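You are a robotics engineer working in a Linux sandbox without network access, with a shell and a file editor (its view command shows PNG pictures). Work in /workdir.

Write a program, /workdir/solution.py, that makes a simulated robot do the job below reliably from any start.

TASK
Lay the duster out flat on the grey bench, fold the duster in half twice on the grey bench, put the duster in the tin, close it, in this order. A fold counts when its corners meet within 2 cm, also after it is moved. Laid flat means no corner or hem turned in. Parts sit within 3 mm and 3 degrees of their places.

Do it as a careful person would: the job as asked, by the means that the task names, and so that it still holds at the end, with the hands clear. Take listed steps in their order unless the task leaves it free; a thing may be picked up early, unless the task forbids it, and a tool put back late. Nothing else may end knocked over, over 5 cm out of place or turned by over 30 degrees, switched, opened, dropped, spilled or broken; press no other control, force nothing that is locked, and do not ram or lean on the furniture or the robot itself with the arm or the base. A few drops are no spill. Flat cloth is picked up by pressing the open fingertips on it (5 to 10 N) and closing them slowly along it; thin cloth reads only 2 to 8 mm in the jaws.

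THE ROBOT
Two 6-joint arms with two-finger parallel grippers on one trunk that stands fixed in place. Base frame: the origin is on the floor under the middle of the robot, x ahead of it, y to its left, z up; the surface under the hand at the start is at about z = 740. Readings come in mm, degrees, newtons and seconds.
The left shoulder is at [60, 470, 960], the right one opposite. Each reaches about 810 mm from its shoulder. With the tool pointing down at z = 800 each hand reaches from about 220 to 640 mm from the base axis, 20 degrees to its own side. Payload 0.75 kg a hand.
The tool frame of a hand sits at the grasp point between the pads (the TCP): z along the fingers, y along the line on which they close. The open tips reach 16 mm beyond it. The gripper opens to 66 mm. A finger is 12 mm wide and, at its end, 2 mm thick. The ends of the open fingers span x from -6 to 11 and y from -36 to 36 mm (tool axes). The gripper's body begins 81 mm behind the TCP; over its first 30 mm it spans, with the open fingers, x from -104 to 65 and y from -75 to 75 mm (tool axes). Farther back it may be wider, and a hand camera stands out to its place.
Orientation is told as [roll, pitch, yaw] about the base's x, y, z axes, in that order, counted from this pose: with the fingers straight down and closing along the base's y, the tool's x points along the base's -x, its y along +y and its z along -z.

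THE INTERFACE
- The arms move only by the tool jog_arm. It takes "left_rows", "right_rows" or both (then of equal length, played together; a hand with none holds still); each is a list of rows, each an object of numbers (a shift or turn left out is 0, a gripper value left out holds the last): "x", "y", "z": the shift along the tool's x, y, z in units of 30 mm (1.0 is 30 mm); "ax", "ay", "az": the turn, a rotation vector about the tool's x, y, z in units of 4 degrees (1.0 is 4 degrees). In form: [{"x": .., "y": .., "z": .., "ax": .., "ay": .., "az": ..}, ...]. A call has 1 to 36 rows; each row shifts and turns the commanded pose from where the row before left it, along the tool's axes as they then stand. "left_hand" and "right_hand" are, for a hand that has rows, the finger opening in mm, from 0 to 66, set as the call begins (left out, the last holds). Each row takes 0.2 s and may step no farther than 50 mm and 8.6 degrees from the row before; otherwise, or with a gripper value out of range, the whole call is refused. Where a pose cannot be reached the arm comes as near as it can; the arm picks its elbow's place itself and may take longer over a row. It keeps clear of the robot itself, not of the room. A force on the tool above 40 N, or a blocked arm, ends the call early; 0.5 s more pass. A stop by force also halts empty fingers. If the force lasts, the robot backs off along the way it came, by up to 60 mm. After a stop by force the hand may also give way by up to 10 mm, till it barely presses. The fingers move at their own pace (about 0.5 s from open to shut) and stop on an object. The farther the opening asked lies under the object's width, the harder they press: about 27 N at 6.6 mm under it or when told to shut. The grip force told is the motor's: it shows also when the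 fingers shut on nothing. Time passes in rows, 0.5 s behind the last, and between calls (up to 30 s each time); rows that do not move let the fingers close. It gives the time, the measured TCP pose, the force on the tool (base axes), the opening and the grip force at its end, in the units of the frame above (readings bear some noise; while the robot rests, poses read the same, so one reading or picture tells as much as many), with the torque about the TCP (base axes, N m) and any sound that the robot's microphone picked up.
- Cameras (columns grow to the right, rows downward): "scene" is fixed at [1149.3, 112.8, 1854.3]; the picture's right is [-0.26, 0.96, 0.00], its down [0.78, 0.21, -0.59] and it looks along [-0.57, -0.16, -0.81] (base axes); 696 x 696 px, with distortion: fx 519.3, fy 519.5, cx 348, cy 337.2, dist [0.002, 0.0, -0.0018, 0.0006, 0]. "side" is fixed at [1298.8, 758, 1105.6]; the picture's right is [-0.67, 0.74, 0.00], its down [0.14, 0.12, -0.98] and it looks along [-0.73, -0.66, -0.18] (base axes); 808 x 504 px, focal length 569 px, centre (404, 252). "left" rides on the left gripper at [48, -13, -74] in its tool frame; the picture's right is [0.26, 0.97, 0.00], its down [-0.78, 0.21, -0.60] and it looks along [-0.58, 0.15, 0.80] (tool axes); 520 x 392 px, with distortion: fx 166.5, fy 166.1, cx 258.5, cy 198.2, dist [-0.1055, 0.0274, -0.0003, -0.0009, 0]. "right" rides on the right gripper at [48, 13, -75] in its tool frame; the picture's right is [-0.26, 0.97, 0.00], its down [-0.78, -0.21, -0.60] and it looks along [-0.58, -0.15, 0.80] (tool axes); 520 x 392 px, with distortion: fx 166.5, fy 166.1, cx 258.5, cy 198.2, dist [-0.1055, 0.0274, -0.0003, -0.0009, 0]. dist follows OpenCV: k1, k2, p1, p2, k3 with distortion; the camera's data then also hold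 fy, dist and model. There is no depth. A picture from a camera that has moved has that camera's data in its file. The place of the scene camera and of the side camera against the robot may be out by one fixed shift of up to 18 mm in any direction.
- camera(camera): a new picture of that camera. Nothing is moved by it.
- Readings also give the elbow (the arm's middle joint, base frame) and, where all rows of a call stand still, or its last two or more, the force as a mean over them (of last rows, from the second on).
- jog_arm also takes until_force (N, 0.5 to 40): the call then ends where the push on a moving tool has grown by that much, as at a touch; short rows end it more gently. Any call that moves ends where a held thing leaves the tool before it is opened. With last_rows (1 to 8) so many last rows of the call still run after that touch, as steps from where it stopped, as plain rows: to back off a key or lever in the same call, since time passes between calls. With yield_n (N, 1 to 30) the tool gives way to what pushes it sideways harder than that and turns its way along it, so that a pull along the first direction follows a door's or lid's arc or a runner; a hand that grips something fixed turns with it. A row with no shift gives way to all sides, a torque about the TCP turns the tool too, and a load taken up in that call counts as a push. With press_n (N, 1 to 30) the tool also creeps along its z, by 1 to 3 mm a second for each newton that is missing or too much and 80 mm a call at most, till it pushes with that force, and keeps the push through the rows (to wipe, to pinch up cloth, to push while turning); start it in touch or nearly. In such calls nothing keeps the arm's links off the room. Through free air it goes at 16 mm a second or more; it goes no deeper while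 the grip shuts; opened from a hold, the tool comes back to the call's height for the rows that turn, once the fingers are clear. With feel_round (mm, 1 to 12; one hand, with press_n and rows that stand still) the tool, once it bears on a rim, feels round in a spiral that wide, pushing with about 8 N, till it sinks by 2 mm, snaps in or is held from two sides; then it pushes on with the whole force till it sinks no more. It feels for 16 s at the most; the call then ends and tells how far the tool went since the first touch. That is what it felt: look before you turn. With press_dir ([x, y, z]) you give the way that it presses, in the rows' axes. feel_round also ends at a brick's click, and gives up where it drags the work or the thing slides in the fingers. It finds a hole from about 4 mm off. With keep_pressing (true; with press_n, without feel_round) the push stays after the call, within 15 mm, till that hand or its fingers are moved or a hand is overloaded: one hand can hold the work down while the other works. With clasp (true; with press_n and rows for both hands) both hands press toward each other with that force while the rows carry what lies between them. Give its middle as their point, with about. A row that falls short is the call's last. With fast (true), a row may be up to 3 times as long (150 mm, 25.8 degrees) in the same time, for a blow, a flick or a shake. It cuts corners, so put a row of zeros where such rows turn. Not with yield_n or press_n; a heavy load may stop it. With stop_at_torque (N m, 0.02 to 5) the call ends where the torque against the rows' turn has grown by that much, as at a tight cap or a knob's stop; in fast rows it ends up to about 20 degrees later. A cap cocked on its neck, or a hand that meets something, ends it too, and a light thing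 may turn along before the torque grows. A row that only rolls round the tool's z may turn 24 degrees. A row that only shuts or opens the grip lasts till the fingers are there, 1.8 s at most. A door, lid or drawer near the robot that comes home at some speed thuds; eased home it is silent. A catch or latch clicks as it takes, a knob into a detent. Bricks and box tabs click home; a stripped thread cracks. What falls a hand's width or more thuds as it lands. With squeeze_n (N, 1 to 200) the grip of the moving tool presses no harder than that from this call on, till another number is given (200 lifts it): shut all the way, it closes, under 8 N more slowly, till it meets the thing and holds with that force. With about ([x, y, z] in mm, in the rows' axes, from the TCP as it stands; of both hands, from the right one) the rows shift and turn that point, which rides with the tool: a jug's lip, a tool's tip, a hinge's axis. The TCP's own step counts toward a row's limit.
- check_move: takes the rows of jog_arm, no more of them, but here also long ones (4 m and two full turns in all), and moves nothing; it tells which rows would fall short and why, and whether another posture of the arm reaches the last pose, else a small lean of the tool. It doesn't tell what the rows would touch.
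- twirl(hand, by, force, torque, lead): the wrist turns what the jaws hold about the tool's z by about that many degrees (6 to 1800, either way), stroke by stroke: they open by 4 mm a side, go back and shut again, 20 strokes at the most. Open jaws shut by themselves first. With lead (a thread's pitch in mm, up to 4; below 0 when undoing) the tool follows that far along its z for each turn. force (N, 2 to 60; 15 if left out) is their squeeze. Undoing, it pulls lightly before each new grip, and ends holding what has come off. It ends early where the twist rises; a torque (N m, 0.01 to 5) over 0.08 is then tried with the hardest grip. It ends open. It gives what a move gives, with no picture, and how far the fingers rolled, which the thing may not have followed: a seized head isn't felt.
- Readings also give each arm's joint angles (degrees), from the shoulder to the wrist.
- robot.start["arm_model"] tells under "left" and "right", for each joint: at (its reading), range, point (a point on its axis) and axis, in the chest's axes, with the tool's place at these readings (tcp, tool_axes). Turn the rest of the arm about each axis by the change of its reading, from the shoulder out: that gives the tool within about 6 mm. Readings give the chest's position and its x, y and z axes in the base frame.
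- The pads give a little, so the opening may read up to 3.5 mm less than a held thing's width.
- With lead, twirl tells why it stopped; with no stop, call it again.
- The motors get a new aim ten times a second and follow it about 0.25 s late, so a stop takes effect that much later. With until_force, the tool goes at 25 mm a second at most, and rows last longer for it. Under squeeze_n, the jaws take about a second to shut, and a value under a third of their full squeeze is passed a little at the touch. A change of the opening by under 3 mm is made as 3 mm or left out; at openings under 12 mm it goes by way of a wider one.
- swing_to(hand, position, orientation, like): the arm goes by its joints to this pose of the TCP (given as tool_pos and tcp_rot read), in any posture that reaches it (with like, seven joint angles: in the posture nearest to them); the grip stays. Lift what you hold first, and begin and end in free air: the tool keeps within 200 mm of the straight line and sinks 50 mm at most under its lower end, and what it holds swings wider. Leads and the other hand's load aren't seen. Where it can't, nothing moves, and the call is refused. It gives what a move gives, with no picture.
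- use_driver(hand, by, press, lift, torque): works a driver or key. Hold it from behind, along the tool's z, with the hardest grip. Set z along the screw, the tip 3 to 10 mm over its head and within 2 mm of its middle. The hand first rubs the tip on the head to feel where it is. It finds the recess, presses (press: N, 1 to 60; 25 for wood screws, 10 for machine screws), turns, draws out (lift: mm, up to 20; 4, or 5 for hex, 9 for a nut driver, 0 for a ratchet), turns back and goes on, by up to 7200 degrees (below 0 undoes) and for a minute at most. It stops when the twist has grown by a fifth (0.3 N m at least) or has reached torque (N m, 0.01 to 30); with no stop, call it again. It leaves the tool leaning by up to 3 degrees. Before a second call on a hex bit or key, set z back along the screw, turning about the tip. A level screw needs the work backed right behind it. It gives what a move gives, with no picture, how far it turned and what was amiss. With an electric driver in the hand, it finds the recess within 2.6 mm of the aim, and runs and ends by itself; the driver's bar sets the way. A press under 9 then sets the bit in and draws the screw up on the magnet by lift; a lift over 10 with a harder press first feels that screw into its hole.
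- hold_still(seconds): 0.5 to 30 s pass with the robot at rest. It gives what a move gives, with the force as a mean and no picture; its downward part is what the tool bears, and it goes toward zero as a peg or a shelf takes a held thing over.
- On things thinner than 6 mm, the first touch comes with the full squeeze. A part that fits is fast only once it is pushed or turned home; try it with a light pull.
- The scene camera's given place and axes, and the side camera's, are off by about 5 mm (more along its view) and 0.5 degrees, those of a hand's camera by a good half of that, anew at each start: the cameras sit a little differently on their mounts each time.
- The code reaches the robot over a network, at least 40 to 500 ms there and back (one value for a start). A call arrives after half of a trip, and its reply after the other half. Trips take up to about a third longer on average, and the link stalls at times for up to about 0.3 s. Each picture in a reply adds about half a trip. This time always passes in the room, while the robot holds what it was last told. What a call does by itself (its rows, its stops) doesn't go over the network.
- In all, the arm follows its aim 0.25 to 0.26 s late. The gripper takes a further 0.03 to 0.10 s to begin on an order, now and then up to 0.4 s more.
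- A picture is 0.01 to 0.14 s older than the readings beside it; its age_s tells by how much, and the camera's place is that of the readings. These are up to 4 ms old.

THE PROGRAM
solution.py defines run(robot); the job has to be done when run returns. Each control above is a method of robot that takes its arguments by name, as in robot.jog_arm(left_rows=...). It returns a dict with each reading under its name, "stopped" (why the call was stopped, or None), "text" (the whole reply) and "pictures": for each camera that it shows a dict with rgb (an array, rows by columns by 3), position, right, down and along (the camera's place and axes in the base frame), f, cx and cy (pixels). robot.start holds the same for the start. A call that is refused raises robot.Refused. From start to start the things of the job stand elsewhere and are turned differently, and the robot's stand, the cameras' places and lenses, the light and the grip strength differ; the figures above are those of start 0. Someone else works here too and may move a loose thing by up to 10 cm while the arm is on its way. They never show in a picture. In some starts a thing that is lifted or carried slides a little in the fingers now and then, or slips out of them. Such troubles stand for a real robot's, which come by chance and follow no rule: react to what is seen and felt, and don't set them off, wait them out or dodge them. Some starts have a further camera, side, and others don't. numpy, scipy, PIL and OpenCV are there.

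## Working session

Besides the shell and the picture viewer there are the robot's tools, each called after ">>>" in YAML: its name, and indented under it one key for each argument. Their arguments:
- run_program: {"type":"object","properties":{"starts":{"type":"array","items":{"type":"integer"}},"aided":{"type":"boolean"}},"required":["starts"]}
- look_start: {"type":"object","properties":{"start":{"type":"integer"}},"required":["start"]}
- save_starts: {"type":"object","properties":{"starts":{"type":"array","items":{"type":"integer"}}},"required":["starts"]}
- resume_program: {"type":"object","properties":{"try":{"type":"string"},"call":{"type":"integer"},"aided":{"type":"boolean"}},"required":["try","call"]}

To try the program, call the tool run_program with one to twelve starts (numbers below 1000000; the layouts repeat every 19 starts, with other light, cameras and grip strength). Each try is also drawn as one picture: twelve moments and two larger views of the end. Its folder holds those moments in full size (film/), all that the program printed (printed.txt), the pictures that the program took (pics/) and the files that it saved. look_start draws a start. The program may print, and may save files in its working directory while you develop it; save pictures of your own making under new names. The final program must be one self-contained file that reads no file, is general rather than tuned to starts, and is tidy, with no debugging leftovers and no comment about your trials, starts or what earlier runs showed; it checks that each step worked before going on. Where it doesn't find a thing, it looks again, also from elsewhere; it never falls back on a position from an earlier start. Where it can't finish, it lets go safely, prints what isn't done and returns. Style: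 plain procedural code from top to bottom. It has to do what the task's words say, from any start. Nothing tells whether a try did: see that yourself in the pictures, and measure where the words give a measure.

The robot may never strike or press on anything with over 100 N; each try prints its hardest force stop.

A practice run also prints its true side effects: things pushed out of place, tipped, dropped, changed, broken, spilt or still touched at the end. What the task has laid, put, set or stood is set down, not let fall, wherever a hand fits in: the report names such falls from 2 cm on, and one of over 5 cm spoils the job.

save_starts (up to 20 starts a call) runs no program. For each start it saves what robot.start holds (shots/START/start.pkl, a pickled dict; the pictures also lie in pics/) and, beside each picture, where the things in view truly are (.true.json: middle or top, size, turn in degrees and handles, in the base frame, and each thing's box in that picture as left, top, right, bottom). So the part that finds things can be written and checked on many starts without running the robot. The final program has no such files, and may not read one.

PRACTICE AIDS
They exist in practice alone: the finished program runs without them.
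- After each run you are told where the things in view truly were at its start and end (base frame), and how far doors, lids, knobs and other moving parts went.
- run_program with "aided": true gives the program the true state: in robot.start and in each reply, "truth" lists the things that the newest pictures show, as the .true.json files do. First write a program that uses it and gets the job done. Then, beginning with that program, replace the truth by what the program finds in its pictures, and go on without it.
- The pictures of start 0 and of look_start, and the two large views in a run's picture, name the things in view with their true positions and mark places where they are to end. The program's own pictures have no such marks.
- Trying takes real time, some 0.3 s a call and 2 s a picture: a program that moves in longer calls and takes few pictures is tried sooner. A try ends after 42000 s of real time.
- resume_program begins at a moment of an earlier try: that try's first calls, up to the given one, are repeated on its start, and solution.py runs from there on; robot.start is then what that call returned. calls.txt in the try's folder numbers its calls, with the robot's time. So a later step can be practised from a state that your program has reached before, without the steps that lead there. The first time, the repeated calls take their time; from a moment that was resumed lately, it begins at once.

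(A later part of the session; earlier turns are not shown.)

```bash
cd /workdir; ls; wc -l src/* dev/*; cat dev/build.sh; cat src/a_geometry.py src/b_things.py
```

```text
dev
pics
runs
shots
solution.py
src
start0
     239 src/a_geometry.py
     209 src/b_things.py
     161 src/c_motion.py
      59 src/d_cloth.py
     141 src/e_grips.py
     112 src/f_flatten.py
      42 dev/base0.py
      27 dev/base1.py
       2 dev/build.sh
    1273 dev/cal.pkl
      71 dev/cal0.py
      23 dev/cal1.py
     422 dev/cal2.pkl
      59 dev/cal2.py
   98769 dev/cal2full.pkl
      47 dev/e1.py
      45 dev/e2.py
      44 dev/e3.py
      22 dev/geo0.py
      47 dev/hooks.py
      29 dev/lib.py
      20 dev/mont.py
       9 dev/t1.py
      13 dev/t10.py
      16 dev/t11.py
      14 dev/t12.py
       8 dev/t13.py
      18 dev/t14.py
      20 dev/t15.py
      22 dev/t2.py
      23 dev/t3.py
      18 dev/t4.py
      18 dev/t5.py
      27 dev/t6.py
      21 dev/t7.py
      14 dev/t8.py
       4 dev/t9.py
  102108 total
#!/bin/bash
cd /workdir; cat src/*.py dev/hooks.py "$@" > solution.py; python3 -m py_compile solution.py && rm -rf __pycache__
"""Lays the duster flat, folds it twice, puts it in the tin and closes the tin.

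Lengths are in mm and angles in degrees, in the robot's base frame. A pose is a pair
(place of the fingertips' middle, tool axes as columns).
"""
import math
from types import SimpleNamespace

import cv2
import numpy as np
from scipy.ndimage import gaussian_filter1d
from scipy.spatial.transform import Rotation

HANDS = ("left", "right")
SIDE = {"left": 1.0, "right": -1.0}
JOINTS = [0, 1, 3, 4, 5, 6]
UP = np.array([0.0, 0.0, 1.0])
DOWN_POSE = np.diag([-1.0, 1.0, -1.0])
TIP = np.array([3.0, 0.0, 16.0])            # the middle between the fingertips, in tool axes
OPEN = 66.0

BENCH_Z = 740.0
BENCH_HALF = (342.0, 592.0)
LID_HALF, LID_TOP, LID_PLATE = 87.0, 9.0, 4.0
TIN_HALF, TIN_INSIDE, TIN_HEIGHT, TIN_FLOOR = 85.0, 82.0, 43.5, 4.0
DUSTER = 244.0

FINGER_EDGES = (((6.5, 33.0, 16.0), (0.5, 33.0, 16.0), (0, -1, 0)),        # tool axes: from, to, outward
                ((-1.7, 33.0, 13.0), (-5.9, 33.0, -9.0), (-1, -0.5, 0)),
                ((8.9, 37.0, 13.0), (13.1, 44.0, -6.0), (1, 0, 0.3)))

S = SimpleNamespace()           # all that the program knows about the robot and the room


class Trouble(Exception):
    """The job cannot be carried on."""


# ---------------------------------------------------------------- geometry

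def unit(v):
    v = np.asarray(v, float)
    return v / (np.linalg.norm(v, axis=-1, keepdims=True) + 1e-12)


def norm(v):
    return float(np.linalg.norm(v))


def wrap(angle, period=360.0):
    return (angle + period / 2) % period - period / 2


def heading(v):
    return math.degrees(math.atan2(v[1], v[0]))


def toward(angle):
    return np.array([math.cos(math.radians(angle)), math.sin(math.radians(angle))])


def across(v):
    """The vector turned a quarter turn to the left, seen from above."""
    return np.array([-v[1], v[0]])


def above(xy, height):
    return np.array([xy[0], xy[1], BENCH_Z + height])


def turn(vector):
    return cv2.Rodrigues(np.radians(np.asarray(vector, float)))[0]


def turn_between(a, b):
    """The rotation vector that takes axes a to axes b."""
    return Rotation.from_matrix(b @ a.T).as_rotvec(degrees=True)


def grip_axes(yaw, lean=0.0, roll=0.0):
    """Tool axes with the camera looking toward yaw and the tips leaning that way by lean."""
    return turn([0, 0, yaw]) @ turn([0, -lean, 0]) @ turn([roll, 0, 0]) @ DOWN_POSE


# ---------------------------------------------------------------- the arms' kinematics

def load_arm(hand, start):
    model, chest = start["arm_model"][hand], np.array(start["chest position"], float)
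    u, _, vt = np.linalg.svd(np.array(model["tool_axes"], float).T)
    arm = SimpleNamespace(
        at=np.array(model["at"], float)[JOINTS], limits=np.array(model["range"], float)[JOINTS],
        points=np.array(model["point"], float)[JOINTS] + chest,
        axes=unit(np.array(model["axis"], float)[JOINTS]),
        tcp=np.array(model["tcp"], float) + chest, tool=u @ vt,
        offset=np.zeros(6), mount_error=np.zeros(6))
    picture = start["pictures"][hand]
    arm.mount = (arm.tool.T @ (picture["position"] - arm.tcp), arm.tool.T @ camera_axes(picture).T)
    return arm


def forward(arm, q):
    """TCP, tool axes and their change with each joint (mm and degrees a degree)."""
    rot, shift, axes, points = np.eye(3), np.zeros(3), [], []
    for axis, point, angle in zip(arm.axes, arm.points, q - arm.at):
        axes.append(rot @ axis)
        points.append(rot @ point + shift)
        step = turn(axis * angle)
        shift, rot = shift + rot @ (point - step @ point), rot @ step
    tcp = rot @ arm.tcp + shift
    rates = np.vstack([np.radians(np.cross(axes, tcp - np.array(points))).T, np.array(axes).T])
    return tcp, rot @ arm.tool, rates


def inverse(arm, tcp, axes):
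    """Joint angles, elbow up, for a TCP pose; None where the arm does not reach it."""
    shoulder, elbow, wrist = arm.points[1], arm.points[2], arm.points[4]
    upper, fore = norm(elbow - shoulder), norm(wrist - elbow)

    def outline(reach):
        span = norm(reach)
        rise = math.asin(reach[2] / span) + math.acos((upper**2 + span**2 - fore**2) / (2 * upper * span))
        bend = math.acos((upper**2 + fore**2 - span**2) / (2 * upper * fore))
        return np.array([heading(reach) * arm.axes[0][2], -math.degrees(rise), -math.degrees(bend)])

    reach = tcp - axes @ arm.tool.T @ (arm.tcp - wrist) - shoulder
    if not 100 < norm(reach) < upper + fore - 1:
        return None
    q = arm.at.copy()
    q[:3] += outline(reach) - outline(wrist - shoulder)
    q[3:] = 0.0, 90.0, 0.0
    _, now, rates = forward(arm, q)
    along, sideways, pointing = rates[3:, 3], rates[3:, 4], axes[:, 2]
    q[4] = math.degrees(math.acos(np.clip(pointing @ along * np.sign(along @ reach), -1, 1)))
    flat = unit(pointing - along * (pointing @ along))
    q[3] = math.degrees(math.atan2(np.cross(now[:, 2], flat) @ along, now[:, 2] @ flat))
    _, now, rates = forward(arm, q)
    q[5] = turn_between(now, axes) @ rates[3:, 5]
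    for _ in range(2):
        place, now, rates = forward(arm, q)
        q += np.linalg.lstsq(rates, np.r_[tcp - place, turn_between(now, axes)], rcond=1e-4)[0]
    return q


def joints_for(hand, pose, margin=3.0):
    """The joint readings at which the fingertips truly are at the pose, or None."""
    arm = S.arm[hand]
    q = inverse(arm, pose[0] - pose[1] @ TIP, pose[1])
    if q is None:
        return None
    q = q - arm.offset
    inside = (q > arm.limits[:, 0] + margin) & (q < arm.limits[:, 1] - margin)
    return q if inside.all() and q[4] > 12 and abs(q[3]) < 100 else None


def pose_at(hand, q):
    """Where the fingertips truly are at these joint readings."""
    tcp, axes, _ = forward(S.arm[hand], q + S.arm[hand].offset)
    return tcp + axes @ TIP, axes


# ---------------------------------------------------------------- cameras

def camera_axes(picture):
    u, _, vt = np.linalg.svd(np.array([picture["right"], picture["down"], picture["along"]], float))
    return u @ vt


def make_view(name, picture):
    """A picture with its colours scaled so that the bench is white, and its camera."""
    rgb = picture["rgb"].astype(np.float32)
    soft = cv2.GaussianBlur(rgb, (0, 0), 2).reshape(-1, 3)[::5]
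    low, high = soft.min(1), soft.max(1)
    grey = (low > 80) & (high < 1.35 * low) & (soft[:, 1] > 0.94 * soft[:, 0])
    white = np.median(soft[grey], 0) if grey.sum() > 200 else np.full(3, 180.0)
    view = SimpleNamespace(
        name=name, image=rgb / white.astype(np.float32), q=None,
        told=(np.array(picture["position"], float), camera_axes(picture).T),
        focal=np.array([picture["f"], picture.get("fy", picture["f"])], float),
        middle=np.array([picture["cx"], picture["cy"]], float),
        dist=np.array(picture.get("dist", np.zeros(5)), float))
    if name in HANDS:
        place, axes = S.arm[name].mount
        tool = view.told[1] @ axes.T
        view.q = inverse(S.arm[name], view.told[0] - tool @ place, tool)
    place_camera(view)
    return view


def place_camera(view, play=0.0):
    """Sets the view's true place and axes from the calibration."""
    if view.name in HANDS:
        arm = S.arm[view.name]
        tcp, tool, rates = forward(arm, view.q + arm.offset + play)
        view.place = tcp + tool @ (arm.mount[0] + arm.mount_error[:3])
        view.axes = tool @ turn(arm.mount_error[3:]) @ arm.mount[1]
        view.tcp, view.tool = tcp, tool
        view.rates = np.vstack([rates[:3] + np.radians(np.cross(rates[3:].T, view.place - tcp)).T, rates[3:]])
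    else:
        view.place = view.told[0] + S.scene_error[:3]
        view.axes = turn(S.scene_error[3:]) @ view.told[1]


def project(view, points):
    local = (np.asarray(points, float) - view.place) @ view.axes
    depth = np.maximum(local[..., 2], 1e-3)
    x, y = np.clip(local[..., 0] / depth, -4, 4), np.clip(local[..., 1] / depth, -4, 4)
    k1, k2, p1, p2, k3 = view.dist
    r2 = x * x + y * y
    gain = 1 + r2 * (k1 + r2 * (k2 + r2 * k3))
    bent = [x * gain + 2 * p1 * x * y + p2 * (r2 + 2 * x * x), y * gain + 2 * p2 * x * y + p1 * (r2 + 2 * y * y)]
    return np.stack(bent, -1) * view.focal + view.middle


def sample(image, pixels):
    pixels = pixels.astype(np.float32)
    return cv2.remap(image, pixels[..., 0], pixels[..., 1], cv2.INTER_LINEAR)


def plan_view(view, low, high, height, step):
    """The picture as seen from above on a level plane: rows run along x, columns along y."""
    x, y = np.meshgrid(np.arange(low[0], high[0], step), np.arange(low[1], high[1], step), indexing="ij")
    return sample(view.image, project(view, np.stack([x, y, np.full(x.shape, BENCH_Z + height)], -1)))


def is_grey(c, least=0.55):
    return (c.min(-1) > least) & (c.max(-1) < 1.25 * c.min(-1))


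def is_blue(c):
    return (c[..., 2] > 1.5 * c[..., 0]) & (c[..., 1] > 1.12 * c[..., 0]) & (c[..., 2] > 0.3)


def is_dark(c):
    return c.max(-1) < 0.36


def is_purple(c):
    return (c[..., 0] > 1.08 * c[..., 1] + 0.01) & (c[..., 2] > 1.3 * c[..., 1] + 0.03)


# ---------------------------------------------------------------- finding the bench, the lid and the tin

def square_corners(thing, half):
    a, b = half * toward(thing[2]), half * toward(thing[2] + 90)
    return thing[:2] + np.array([a + b, b - a, -a - b, a - b])


def bench_limits(margin=0.0):
    reach = np.array(BENCH_HALF) - margin
    return S.things["bench"][:2] - reach, S.things["bench"][:2] + reach


def find_bench(view):
    """The bench's (x, y, yaw): the place where grey lies inside its outline and none outside."""
    step, low = 4.0, np.array([0.0, -900.0])
    plan = plan_view(view, low, (1100.0, 900.0), 0.0, step)
    other = is_blue(plan) | (is_dark(plan) & (plan.max(-1) > 0))
    evidence = is_grey(plan, 0.7).astype(np.float32) - other
    inside = np.full([int(2 * half / step) - 10 for half in BENCH_HALF], 0.03, np.float32)
    shape = np.pad(np.pad(inside, 5, constant_values=1), 5, constant_values=-1)
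    match = cv2.matchTemplate(evidence.astype(np.float32), shape, cv2.TM_CCORR)
    best = np.array(np.unravel_index(match.argmax(), match.shape))
    return np.r_[low + step * (best + (np.array(shape.shape) - 1) / 2), 0.0]


def match_polygons(evidence, polygons, step):
    """For each place, the mean evidence inside the polygons (mm round it) less that in a band round them."""
    radius = int(190 / step)
    mask = np.zeros((2 * radius + 1,) * 2, np.uint8)
    for polygon in polygons:
        cv2.fillPoly(mask, [np.round((polygon[:, ::-1] / step + radius) * 16).astype(np.int32)], 1, shift=4)
    band = cv2.dilate(mask, np.ones((7, 7), np.uint8)) - mask
    shape = (mask / mask.sum() - band / band.sum()).astype(np.float32)
    return cv2.matchTemplate(np.pad(evidence.astype(np.float32), radius), shape, cv2.TM_CCORR)


def best_square(match_at, low, step):
    """Score and (x, y, yaw) of the best match over all turns of a square."""
    best = -np.inf, None
    for yaw in np.arange(-45.0, 45.0, 3.0):
        match = match_at(yaw)
        if match.max() > best[0]:
            best = match.max(), np.r_[low + step * np.array(np.unravel_index(match.argmax(), match.shape)), yaw]
    return best


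def find_lid(view, height=LID_TOP):
    low, high = bench_limits(5.0)
    blue = is_blue(plan_view(view, low, high, height, 3.0))
    score, lid = best_square(
        lambda yaw: match_polygons(blue, [square_corners(np.array([0, 0, yaw]), LID_HALF)], 3.0), low, 3.0)
    return lid if score > 0.5 else None


def find_tin(view):
    """Looks for the tin's sharp rim and its four walls, which are darker than the bench."""
    low, high = bench_limits(5.0)
    plan = plan_view(view, low, high, TIN_HEIGHT, 3.0)
    light = plan.mean(-1)
    other = cv2.dilate((is_blue(plan) | is_purple(plan) | (plan.max(-1) < 0.27)).astype(np.uint8), np.ones((3, 3)))
    shade = np.clip(1 - light / cv2.dilate(cv2.blur(light, (3, 3)), np.ones((25, 25))).clip(0.5), 0, 0.5)
    sharp = np.clip(cv2.morphologyEx(light, cv2.MORPH_GRADIENT, np.ones((3, 3))), 0, 0.25)
    shade, sharp = np.where(other, 0.05, shade), np.where(other, 0.03, sharp)
    score, tin = 0.0, (low + high) / 2
    for _ in range(2):
        lean = (view.place[:2] - tin[:2]) * TIN_HEIGHT / (view.place[2] - BENCH_Z)

        def match_at(yaw):
            rim = square_corners(np.array([0, 0, yaw]), TIN_INSIDE + 2)
            edges = [rim[[i - 1, i]] for i in range(4)]
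            walls = [np.vstack([edge, edge[::-1] + lean]) for edge in edges]
            return match_polygons(shade, walls, 3.0) + 2 * match_polygons(sharp, edges, 3.0)

        score, tin = best_square(match_at, low, 3.0)
    return tin if score > 0.15 else None


def outline_points(name, thing, view, lift=0.0):
    """Points on the thing's straight edges as the view sees them, and their outward directions."""
    halves = {"bench": BENCH_HALF, "lid": (LID_HALF,) * 2, "tin": (TIN_INSIDE,) * 2}[name]
    points, normals = [], []
    for k in range(4):
        out, length = toward(thing[2] + 90 * k), halves[(k + 1) % 2] - 13
        middle = thing[:2] + halves[k % 2] * out
        facing = (view.place[:2] - middle) @ out / (view.place[2] - BENCH_Z - lift)
        if facing > {"bench": np.inf, "lid": 0.3, "tin": -0.2}[name]:
            continue
        height = {"bench": 0.0, "lid": LID_TOP - LID_PLATE * (facing > 0), "tin": TIN_HEIGHT}[name] + lift
        for along in np.linspace(-length, length, 40 if name == "bench" else 20):
            points.append(above(middle + along * across(out), height))
            normals.append(np.r_[out, 0.0])
    points, normals = np.reshape(points, (-1, 3)), np.reshape(normals, (-1, 3))
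    return points, np.cross(UP, normals), normals


def finger_points(view):
    """Points on the outline of the open fingertips, with the edges' and the outward directions."""
    points, tangents, normals = [], [], []
    for side in (1.0, -1.0):
        for start, end, out in FINGER_EDGES:
            start, end, out = (np.array(v) * [1, side, 1] for v in (start, end, out))
            for share in np.linspace(0, 1, 6):
                points.append(start + share * (end - start))
                tangents.append(unit(end - start))
                normals.append(out)
    return view.tcp + np.array(points) @ view.tool.T, np.array(tangents) @ view.tool.T, np.array(normals) @ view.tool.T


def edge_misses(view, name, points, tangents, normals, reach):
    """Seeks each edge point within reach pixels. Gives the points found, by how many pixels
    the model lies outside them, and how that changes as a point moves."""
    if not len(points):
        return points, np.zeros(0), points
    at = project(view, points)
    along = unit(project(view, points + tangents) - at)
    out = along[:, ::-1] * [1, -1]
    out *= np.sign(((project(view, points + normals) - at) * out).sum(1))[:, None]
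    gap = 5 if view.name == "scene" or name == "finger" else 7
    steps = np.arange(-2 * reach - gap, 2 * reach + gap + 1) / 2
    line = at[:, None] + steps[None, :, None] * out[:, None]
    profile = sum(sample(view.image, line + side * along[:, None]) for side in (-1.0, 0.0, 1.0)) / 3
    slope = 2 * gaussian_filter1d(profile[..., 0], 1.5, axis=1, order=1)[:, gap:-gap]
    inner, outer = profile[:, :-2 * gap], profile[:, 2 * gap:]
    if name == "bench":
        slope, fits = -slope, is_grey(inner) & is_blue(outer)
        if view.name == "scene":
            fits |= is_grey(inner) & (outer.min(-1) < 0.45) & (normals[:, :1] > -0.5)
    elif name == "lid":
        fits = is_blue(inner) & is_grey(outer, 0.45)
    elif name == "tin":
        fits = is_grey(outer) & (inner.min(-1) > 0.24) & (inner.max(-1) < 1.35 * inner.min(-1))
    else:
        fits = is_dark(inner) & (outer.min(-1) > 0.55)
    rows = np.arange(len(points))
    best = np.clip((slope * fits).argmax(1), 1, slope.shape[1] - 2)
    before, peak, after = slope[rows, best - 1], slope[rows, best], slope[rows, best + 1]
    found = fits[rows, best] & (peak > 0.03) & (peak >= before) & (peak >= after)
    found &= unit(points - view.place) @ view.axes[:, 2] > 0.45
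    misses = -(steps[gap:-gap][best] + 0.25 * (before - after) / np.minimum(before - 2 * peak + after, -1e-6))
    rates = np.stack([((project(view, points + 0.1 * e) - at) * out).sum(1) * 10 for e in np.eye(3)], 1)
    return points[found], misses[found], rates[found]


def thing_rates(thing, points, rates):
    """How edge misses change with the thing's x, y and yaw."""
    return np.c_[rates[:, :2], np.radians(np.cross(points - above(thing, 0), rates)[:, 2])]


def fit_thing(name, thing, views, lift=0.0):
    """Refines a thing's (x, y, yaw) on its edges. Gives it with the number of edge points that agree."""
    thing = np.array(thing, float)
    for reach in (12, 8, 5, 3, 2):
        normal, pull, agree = np.diag([0.01, 0.01, 0.05]), np.zeros(3), 0
        for view in views:
            points, misses, rates = edge_misses(view, name, *outline_points(name, thing, view, lift), reach)
            rows, weights = thing_rates(thing, points, rates), 1 / (1 + (misses / max(0.6, reach / 3)) ** 2)
            normal += rows.T @ (rows * weights[:, None])
            pull -= rows.T @ (weights * misses)
            agree += int((abs(misses) < 1.2).sum())
        thing += np.linalg.solve(normal, pull)
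    return thing, agree


def adjust(views):
    """Fits the arms' joint offsets, all cameras' places and the three things to the edges in the views.
    Gives for each camera the share of its edge points that agree."""
    spreads = {"scene": [14, 14, 14, 0.5, 0.5, 0.5]}
    spreads.update({(view.name, name): [0.2] for view in views for name in list(S.things) + ["finger"]})
    spreads.update({name: [60, 60, 10] for name in S.things})
    spreads.update({hand: [0.7, 0.8, 1.0, 2.5, 2.5, 3, 2.5, 2.5, 3, 0.3, 0.3, 0.3] for hand in HANDS})
    spreads.update({i: [0.07, 0.1, 0.1, 0.25, 0.2, 0.15] for i in range(len(views))})
    ends = np.cumsum([len(s) for s in spreads.values()])
    part = {key: slice(end - len(spreads[key]), end) for key, end in zip(spreads, ends)}
    firmness = 1 / np.concatenate(list(spreads.values())) ** 2
    first, x = {name: thing.copy() for name, thing in S.things.items()}, np.zeros(ends[-1])
    for reach in (30, 30, 24, 18, 12, 8, 6, 4, 3, 3, 2, 2, 0):
        S.scene_error = x[part["scene"]].copy()
        for hand in HANDS:
            S.arm[hand].offset, S.arm[hand].mount_error = np.split(x[part[hand]].copy(), 2)
        S.things = {name: first[name] + x[part[name]] for name in first}
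        normal, pull, agree = np.diag(firmness), -firmness * x, {}
        for i, view in enumerate(views):
            place_camera(view, x[part[i]])
            on_hand = view.name in HANDS
            for name in list(S.things) + ["finger"] * on_hand:
                model = finger_points(view) if name == "finger" else outline_points(name, S.things[name], view)
                span = max(3, reach if on_hand else reach // 4)
                points, misses, rates = edge_misses(view, name, *model, min(span, 10) if name == "finger" else span)
                if len(points) < 5:
                    continue
                rows = np.zeros((len(points), len(x)))
                camera = -np.c_[rates, np.radians(np.cross(points - view.place, rates))]
                blur = part[view.name, name].start
                rows[:, blur], misses = 1.0, misses + x[blur]
                if on_hand:
                    rows[:, part[view.name]][:, 6:] = np.c_[camera[:, :3] @ view.tool, camera[:, 3:] @ view.tool]
                else:
                    rows[:, part["scene"]] = camera
                if name != "finger":
                    rows[:, part[name]] = thing_rates(S.things[name], points, rates)
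                    agree.setdefault(view.name, []).extend(abs(misses) < 1.0)
                    if on_hand:
                        rows[:, part[view.name]][:, :6] = rows[:, part[i]] = camera @ view.rates
                weights = 1 / (1 + (misses / max(0.5, span / 3)) ** 2)
                normal += rows.T @ (rows * weights[:, None])
                pull -= rows.T @ (weights * misses)
        x += np.linalg.solve(normal, pull)
    return {name: (float(np.mean(good)), len(good)) for name, good in agree.items()}
```

```bash
cd /workdir; cat src/c_motion.py src/d_cloth.py
```

```text
# ---------------------------------------------------------------- moving the arms

SAG = np.array([0.0, 0.27, 0.2, 0.6, 0.0, -0.35])       # a joint's reading less its command, without friction
STICK = np.array([0.25, 0.5, 0.42, 0.17, 0.17, 0.25])   # how far a joint trails its command


def take(reply):
    """Stores the readings of a reply."""
    S.reply = reply
    for hand in HANDS:
        arm = S.arm[hand]
        axes = Rotation.from_euler("xyz", reply[hand + "_tcp_rot"], degrees=True).as_matrix() @ DOWN_POSE
        q = inverse(arm, np.array(reply[hand + "_tool_pos"], float), axes)
        arm.q = np.array(reply[hand + "_joint angles"], float)[JOINTS] if q is None else q
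        arm.gap = reply[hand + "_finger_gap"]
        arm.force = np.array(reply.get(hand + "_mean force") or reply[hand + "_wrist_force"], float)
    return reply


def pose_of(hand):
    return pose_at(hand, S.arm[hand].q)


def shifted(pose, by):
    return pose[0] + np.asarray(by, float), pose[1]


def between(a, b, share):
    return a[0] + share * (b[0] - a[0]), turn(share * turn_between(a[1], b[1])) @ a[1]


def rows_between(a, b, step, spin):
    return max(1, math.ceil(norm(b[0] - a[0]) / step), math.ceil(norm(turn_between(a[1], b[1])) / spin))


def row_from(a, b):
    shift, spin = a[1].T @ (b[0] - a[0]) / 30, a[1].T @ turn_between(a[1], b[1]) / 4
    return dict(zip(("x", "y", "z", "ax", "ay", "az"), map(float, np.r_[shift, spin])))


def joint_leg(hand, q, goal, count):
    """Joint readings along the straight line to a pose or, where that leaves the reach, by the joints."""
    end, start = joints_for(hand, goal, 0.0), pose_at(hand, q)
    if end is None:
        raise Trouble(f"the {hand} hand cannot reach {np.round(goal[0])}")
    leg = [joints_for(hand, between(start, goal, i / count), 0.0) for i in range(1, count)] + [end]
    if any(point is None for point in leg):
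        return [q + (end - q) * (i + 1) / count for i in range(count)]
    return leg


def plan_rows(tracks):
    """Rows that take the arms along their joint readings, each joint led by as much as it trails."""
    rows = {hand: [] for hand in tracks}
    for points in zip(*tracks.values()):
        steps = {}
        for hand, q in zip(tracks, points):
            arm = S.arm[hand]
            last = forward(arm, arm.planned - SAG + STICK * arm.lead)
            arm.planned, arm.lead = q, np.clip(arm.lead + (q - arm.planned) / 0.08, -1, 1)
            steps[hand] = last, forward(arm, q - SAG + STICK * arm.lead)
        count = max(rows_between(*step, 48.0, 8.3) for step in steps.values())
        for hand, step in steps.items():
            rows[hand] += [row_from(between(*step, i / count), between(*step, (i + 1) / count)) for i in range(count)]
    return rows


def aim_of(hand):
    return pose_at(hand, S.arm[hand].planned)


def move(paths, step=30.0, grips=None, touching=False, **options):
    """Moves hands together through their lists of poses, step mm to a row. Gives why it was stopped, or None.
    Unless a hand is touching something, its next move starts from where it has got to."""
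    paths = {hand: [aim_of(hand)] + (path if isinstance(path, list) else [path]) for hand, path in paths.items()}
    tracks = {hand: [S.arm[hand].planned] for hand in paths}
    for k in range(1, max(map(len, paths.values()))):
        legs = {hand: (path[min(k, len(path)) - 1], path[min(k, len(path) - 1)]) for hand, path in paths.items()}
        count = max(rows_between(*leg, step, 6.5) for leg in legs.values())
        for hand, leg in legs.items():
            tracks[hand] += joint_leg(hand, tracks[hand][-1], leg[1], count)
    rows = plan_rows({hand: track[1:] for hand, track in tracks.items()})
    options.update({hand + "_hand": float(gap) for hand, gap in (grips or {}).items()})
    stopped = None
    for first in range(0, max(map(len, rows.values())), 36):
        if not stopped:
            part = {hand + "_rows": rows[hand][first:first + 36] for hand in rows}
            stopped = take(S.robot.jog_arm(**part, **options))["stopped"]
    for hand in paths:
        if stopped or not touching:
            S.arm[hand].planned = S.arm[hand].q
    return stopped


def still(hands, count=1, grips=None, **options):
    """Rows that do not move: for the fingers, for pressing and for a steady force reading."""
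    options.update({hand + "_hand": float(gap) for hand, gap in (grips or {}).items()})
    return take(S.robot.jog_arm(**{hand + "_rows": [{}] * count for hand in hands}, **options))


def settle(goals, within=1.5, tries=3):
    """Corrects what the soft joints leave over."""
    for _ in range(tries):
        off = {hand: goal for hand, goal in goals.items() if norm(pose_of(hand)[0] - goal[0]) > within}
        if not off:
            break
        move(off)


def look(camera):
    return make_view(camera, S.robot.camera(camera=camera)["pictures"][camera])


def within_reach(hand, pose):
    """The pose or, if the arm does not reach it, the nearest one on the way to the parking place."""
    for share in np.arange(0.0, 1.0, 0.04):
        if joints_for(hand, between(pose, parked(hand), share), 2.0) is not None:
            return between(pose, parked(hand), share)
    return parked(hand)


def raised(hand, by):
    return within_reach(hand, shifted(aim_of(hand), by * UP))


def begin(robot):
    S.robot, S.scene_error = robot, np.zeros(6)
    S.arm = {hand: load_arm(hand, robot.start) for hand in HANDS}
    take(robot.start)
    for arm in S.arm.values():
        arm.planned, arm.lead = arm.q, np.zeros(6)


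def parked(hand):
    return above((300.0, 330.0 * SIDE[hand]), 260.0), grip_axes(-30.0 * SIDE[hand])


def park(hands=HANDS):
    """Takes the hands up and out of the scene camera's view of the work."""
    away = [hand for hand in hands if norm(aim_of(hand)[0] - parked(hand)[0]) > 25]
    if away:
        move({hand: [raised(hand, max(0.0, BENCH_Z + 100 - aim_of(hand)[0][2])), parked(hand)] for hand in away}, 40.0)


def calibrate():
    """Looks at the lid, the tin and the bench from several postures and fits the arms and cameras to them."""
    scene = make_view("scene", S.robot.start["pictures"]["scene"])
    S.things = {"bench": find_bench(scene)}
    S.things.update(lid=find_lid(scene), tin=find_tin(scene))
    views = [scene] + [make_view(hand, S.robot.start["pictures"][hand]) for hand in HANDS]
    for dx, dy, height, yaw, lean in ((0, 0, 195, 0, 0), (0, -60, 145, 85, 0), (20, -40, 145, 0, 25), (0, 40, 125, -90, 0),
                                      (-20, 60, 145, -130, 0), (-60, -120, 145, -30, 10)):
        goals = {}
        for hand, name in zip(HANDS, ("lid", "tin")):
            x, y = min(S.things[name][0], 470.0) + dx, max(SIDE[hand] * S.things[name][1], 260.0) + dy
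            goals[hand] = above((x, SIDE[hand] * y), height), grip_axes(SIDE[hand] * yaw, lean)
        move({hand: [goal, goal] for hand, goal in goals.items()}, 38.0)
        views += [look(hand) for hand in HANDS]
    return adjust(views)


# ---------------------------------------------------------------- seeing the duster

def footprint(views, low, high, step=1.0):
    """The duster's outline on the bench: what some view shows as cloth and none as bare bench.
    Gives points 1 mm apart, anticlockwise, and for each whether bare bench was seen beside it."""
    cloth, bare = False, False
    for view in views:
        plan = plan_view(view, low, high, 1.5, step)
        purple = cv2.morphologyEx(is_purple(plan).astype(np.uint8), cv2.MORPH_CLOSE, np.ones((7, 7))) > 0
        robot = cv2.dilate((is_dark(plan) & ~purple).astype(np.uint8), np.ones((5, 5))) > 0
        cloth, bare = cloth | purple, bare | ~(purple | robot) & (plan.min(-1) > 0.3)
    mask = cv2.morphologyEx((cloth & ~bare).astype(np.uint8), cv2.MORPH_OPEN, np.ones((2, 2)))
    contours = cv2.findContours(mask, cv2.RETR_EXTERNAL, cv2.CHAIN_APPROX_NONE)[0]
    if not contours or max(map(cv2.contourArea, contours)) * step**2 < 400:
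        return None, None
    pixels = max(contours, key=cv2.contourArea)[:, 0, ::-1]
    seen = cv2.dilate(bare.astype(np.uint8), np.ones((5, 5)))[pixels[:, 0], pixels[:, 1]]
    points = gaussian_filter1d(low + step * (pixels - 0.5), 1.0, axis=0, mode="wrap")
    run = np.r_[0, np.cumsum(np.linalg.norm(np.diff(points, axis=0), axis=1))]
    even = np.arange(0, run[-1], 1.0)
    return np.c_[np.interp(even, run, points[:, 0]), np.interp(even, run, points[:, 1])], np.interp(even, run, seen) > 0.5


def line_through(points):
    """Middle, direction (first to last) and scatter of a row of points."""
    middle = points.mean(0)
    direction = np.linalg.svd(points - middle, full_matrices=False)[2][0]
    direction = direction * np.sign(direction @ (points[-1] - points[0]))
    return middle, direction, float(np.std((points - middle) @ across(direction)))


def find_corners(outline, seen):
    """The outline's pointed places, each with its two hems and how much it looks like a corner lying flat."""
    count, corners = len(outline), []
    back, ahead = unit(np.roll(outline, 14, 0) - outline), unit(np.roll(outline, -14, 0) - outline)
    bend = wrap(np.degrees(np.arctan2(ahead[:, 1], ahead[:, 0]) - np.arctan2(-back[:, 1], -back[:, 0])))
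    for i in np.flatnonzero(bend > 35):
        if bend[i] < bend[np.arange(i - 12, i + 13) % count].max() or not seen[np.arange(i - 12, i + 13) % count].all():
            continue
        lines, runs = [], []
        for way in (1, -1):
            points = outline[(i + way * np.arange(5, 200)) % count]
            run = 14
            while run < 190 and line_through(points[:run + 6])[2] < 0.45 + 0.004 * run:
                run += 6
            lines.append(line_through(points[:min(run, 50)]))
            runs.append(run + 5)
        (p, u, _), (q, v, _) = lines
        angle = wrap(heading(v) - heading(u))
        if not 30 < angle < 140:
            continue
        place = p + u * ((q - p) @ across(v)) / (u @ across(v))
        blunt = float(np.linalg.norm(outline - place, axis=1).min())
        merit = -abs(angle - 90) / 10 - max(0.0, blunt - 2.5) / 2 + min(min(runs), 60) / 30 + min(max(runs), 120) / 120
        corners.append(SimpleNamespace(place=place if blunt < 5 else outline[i], inward=unit(u + v), angle=angle,
                                       runs=runs, index=i, merit=merit))
    return sorted(corners, key=lambda corner: -corner.merit)
```

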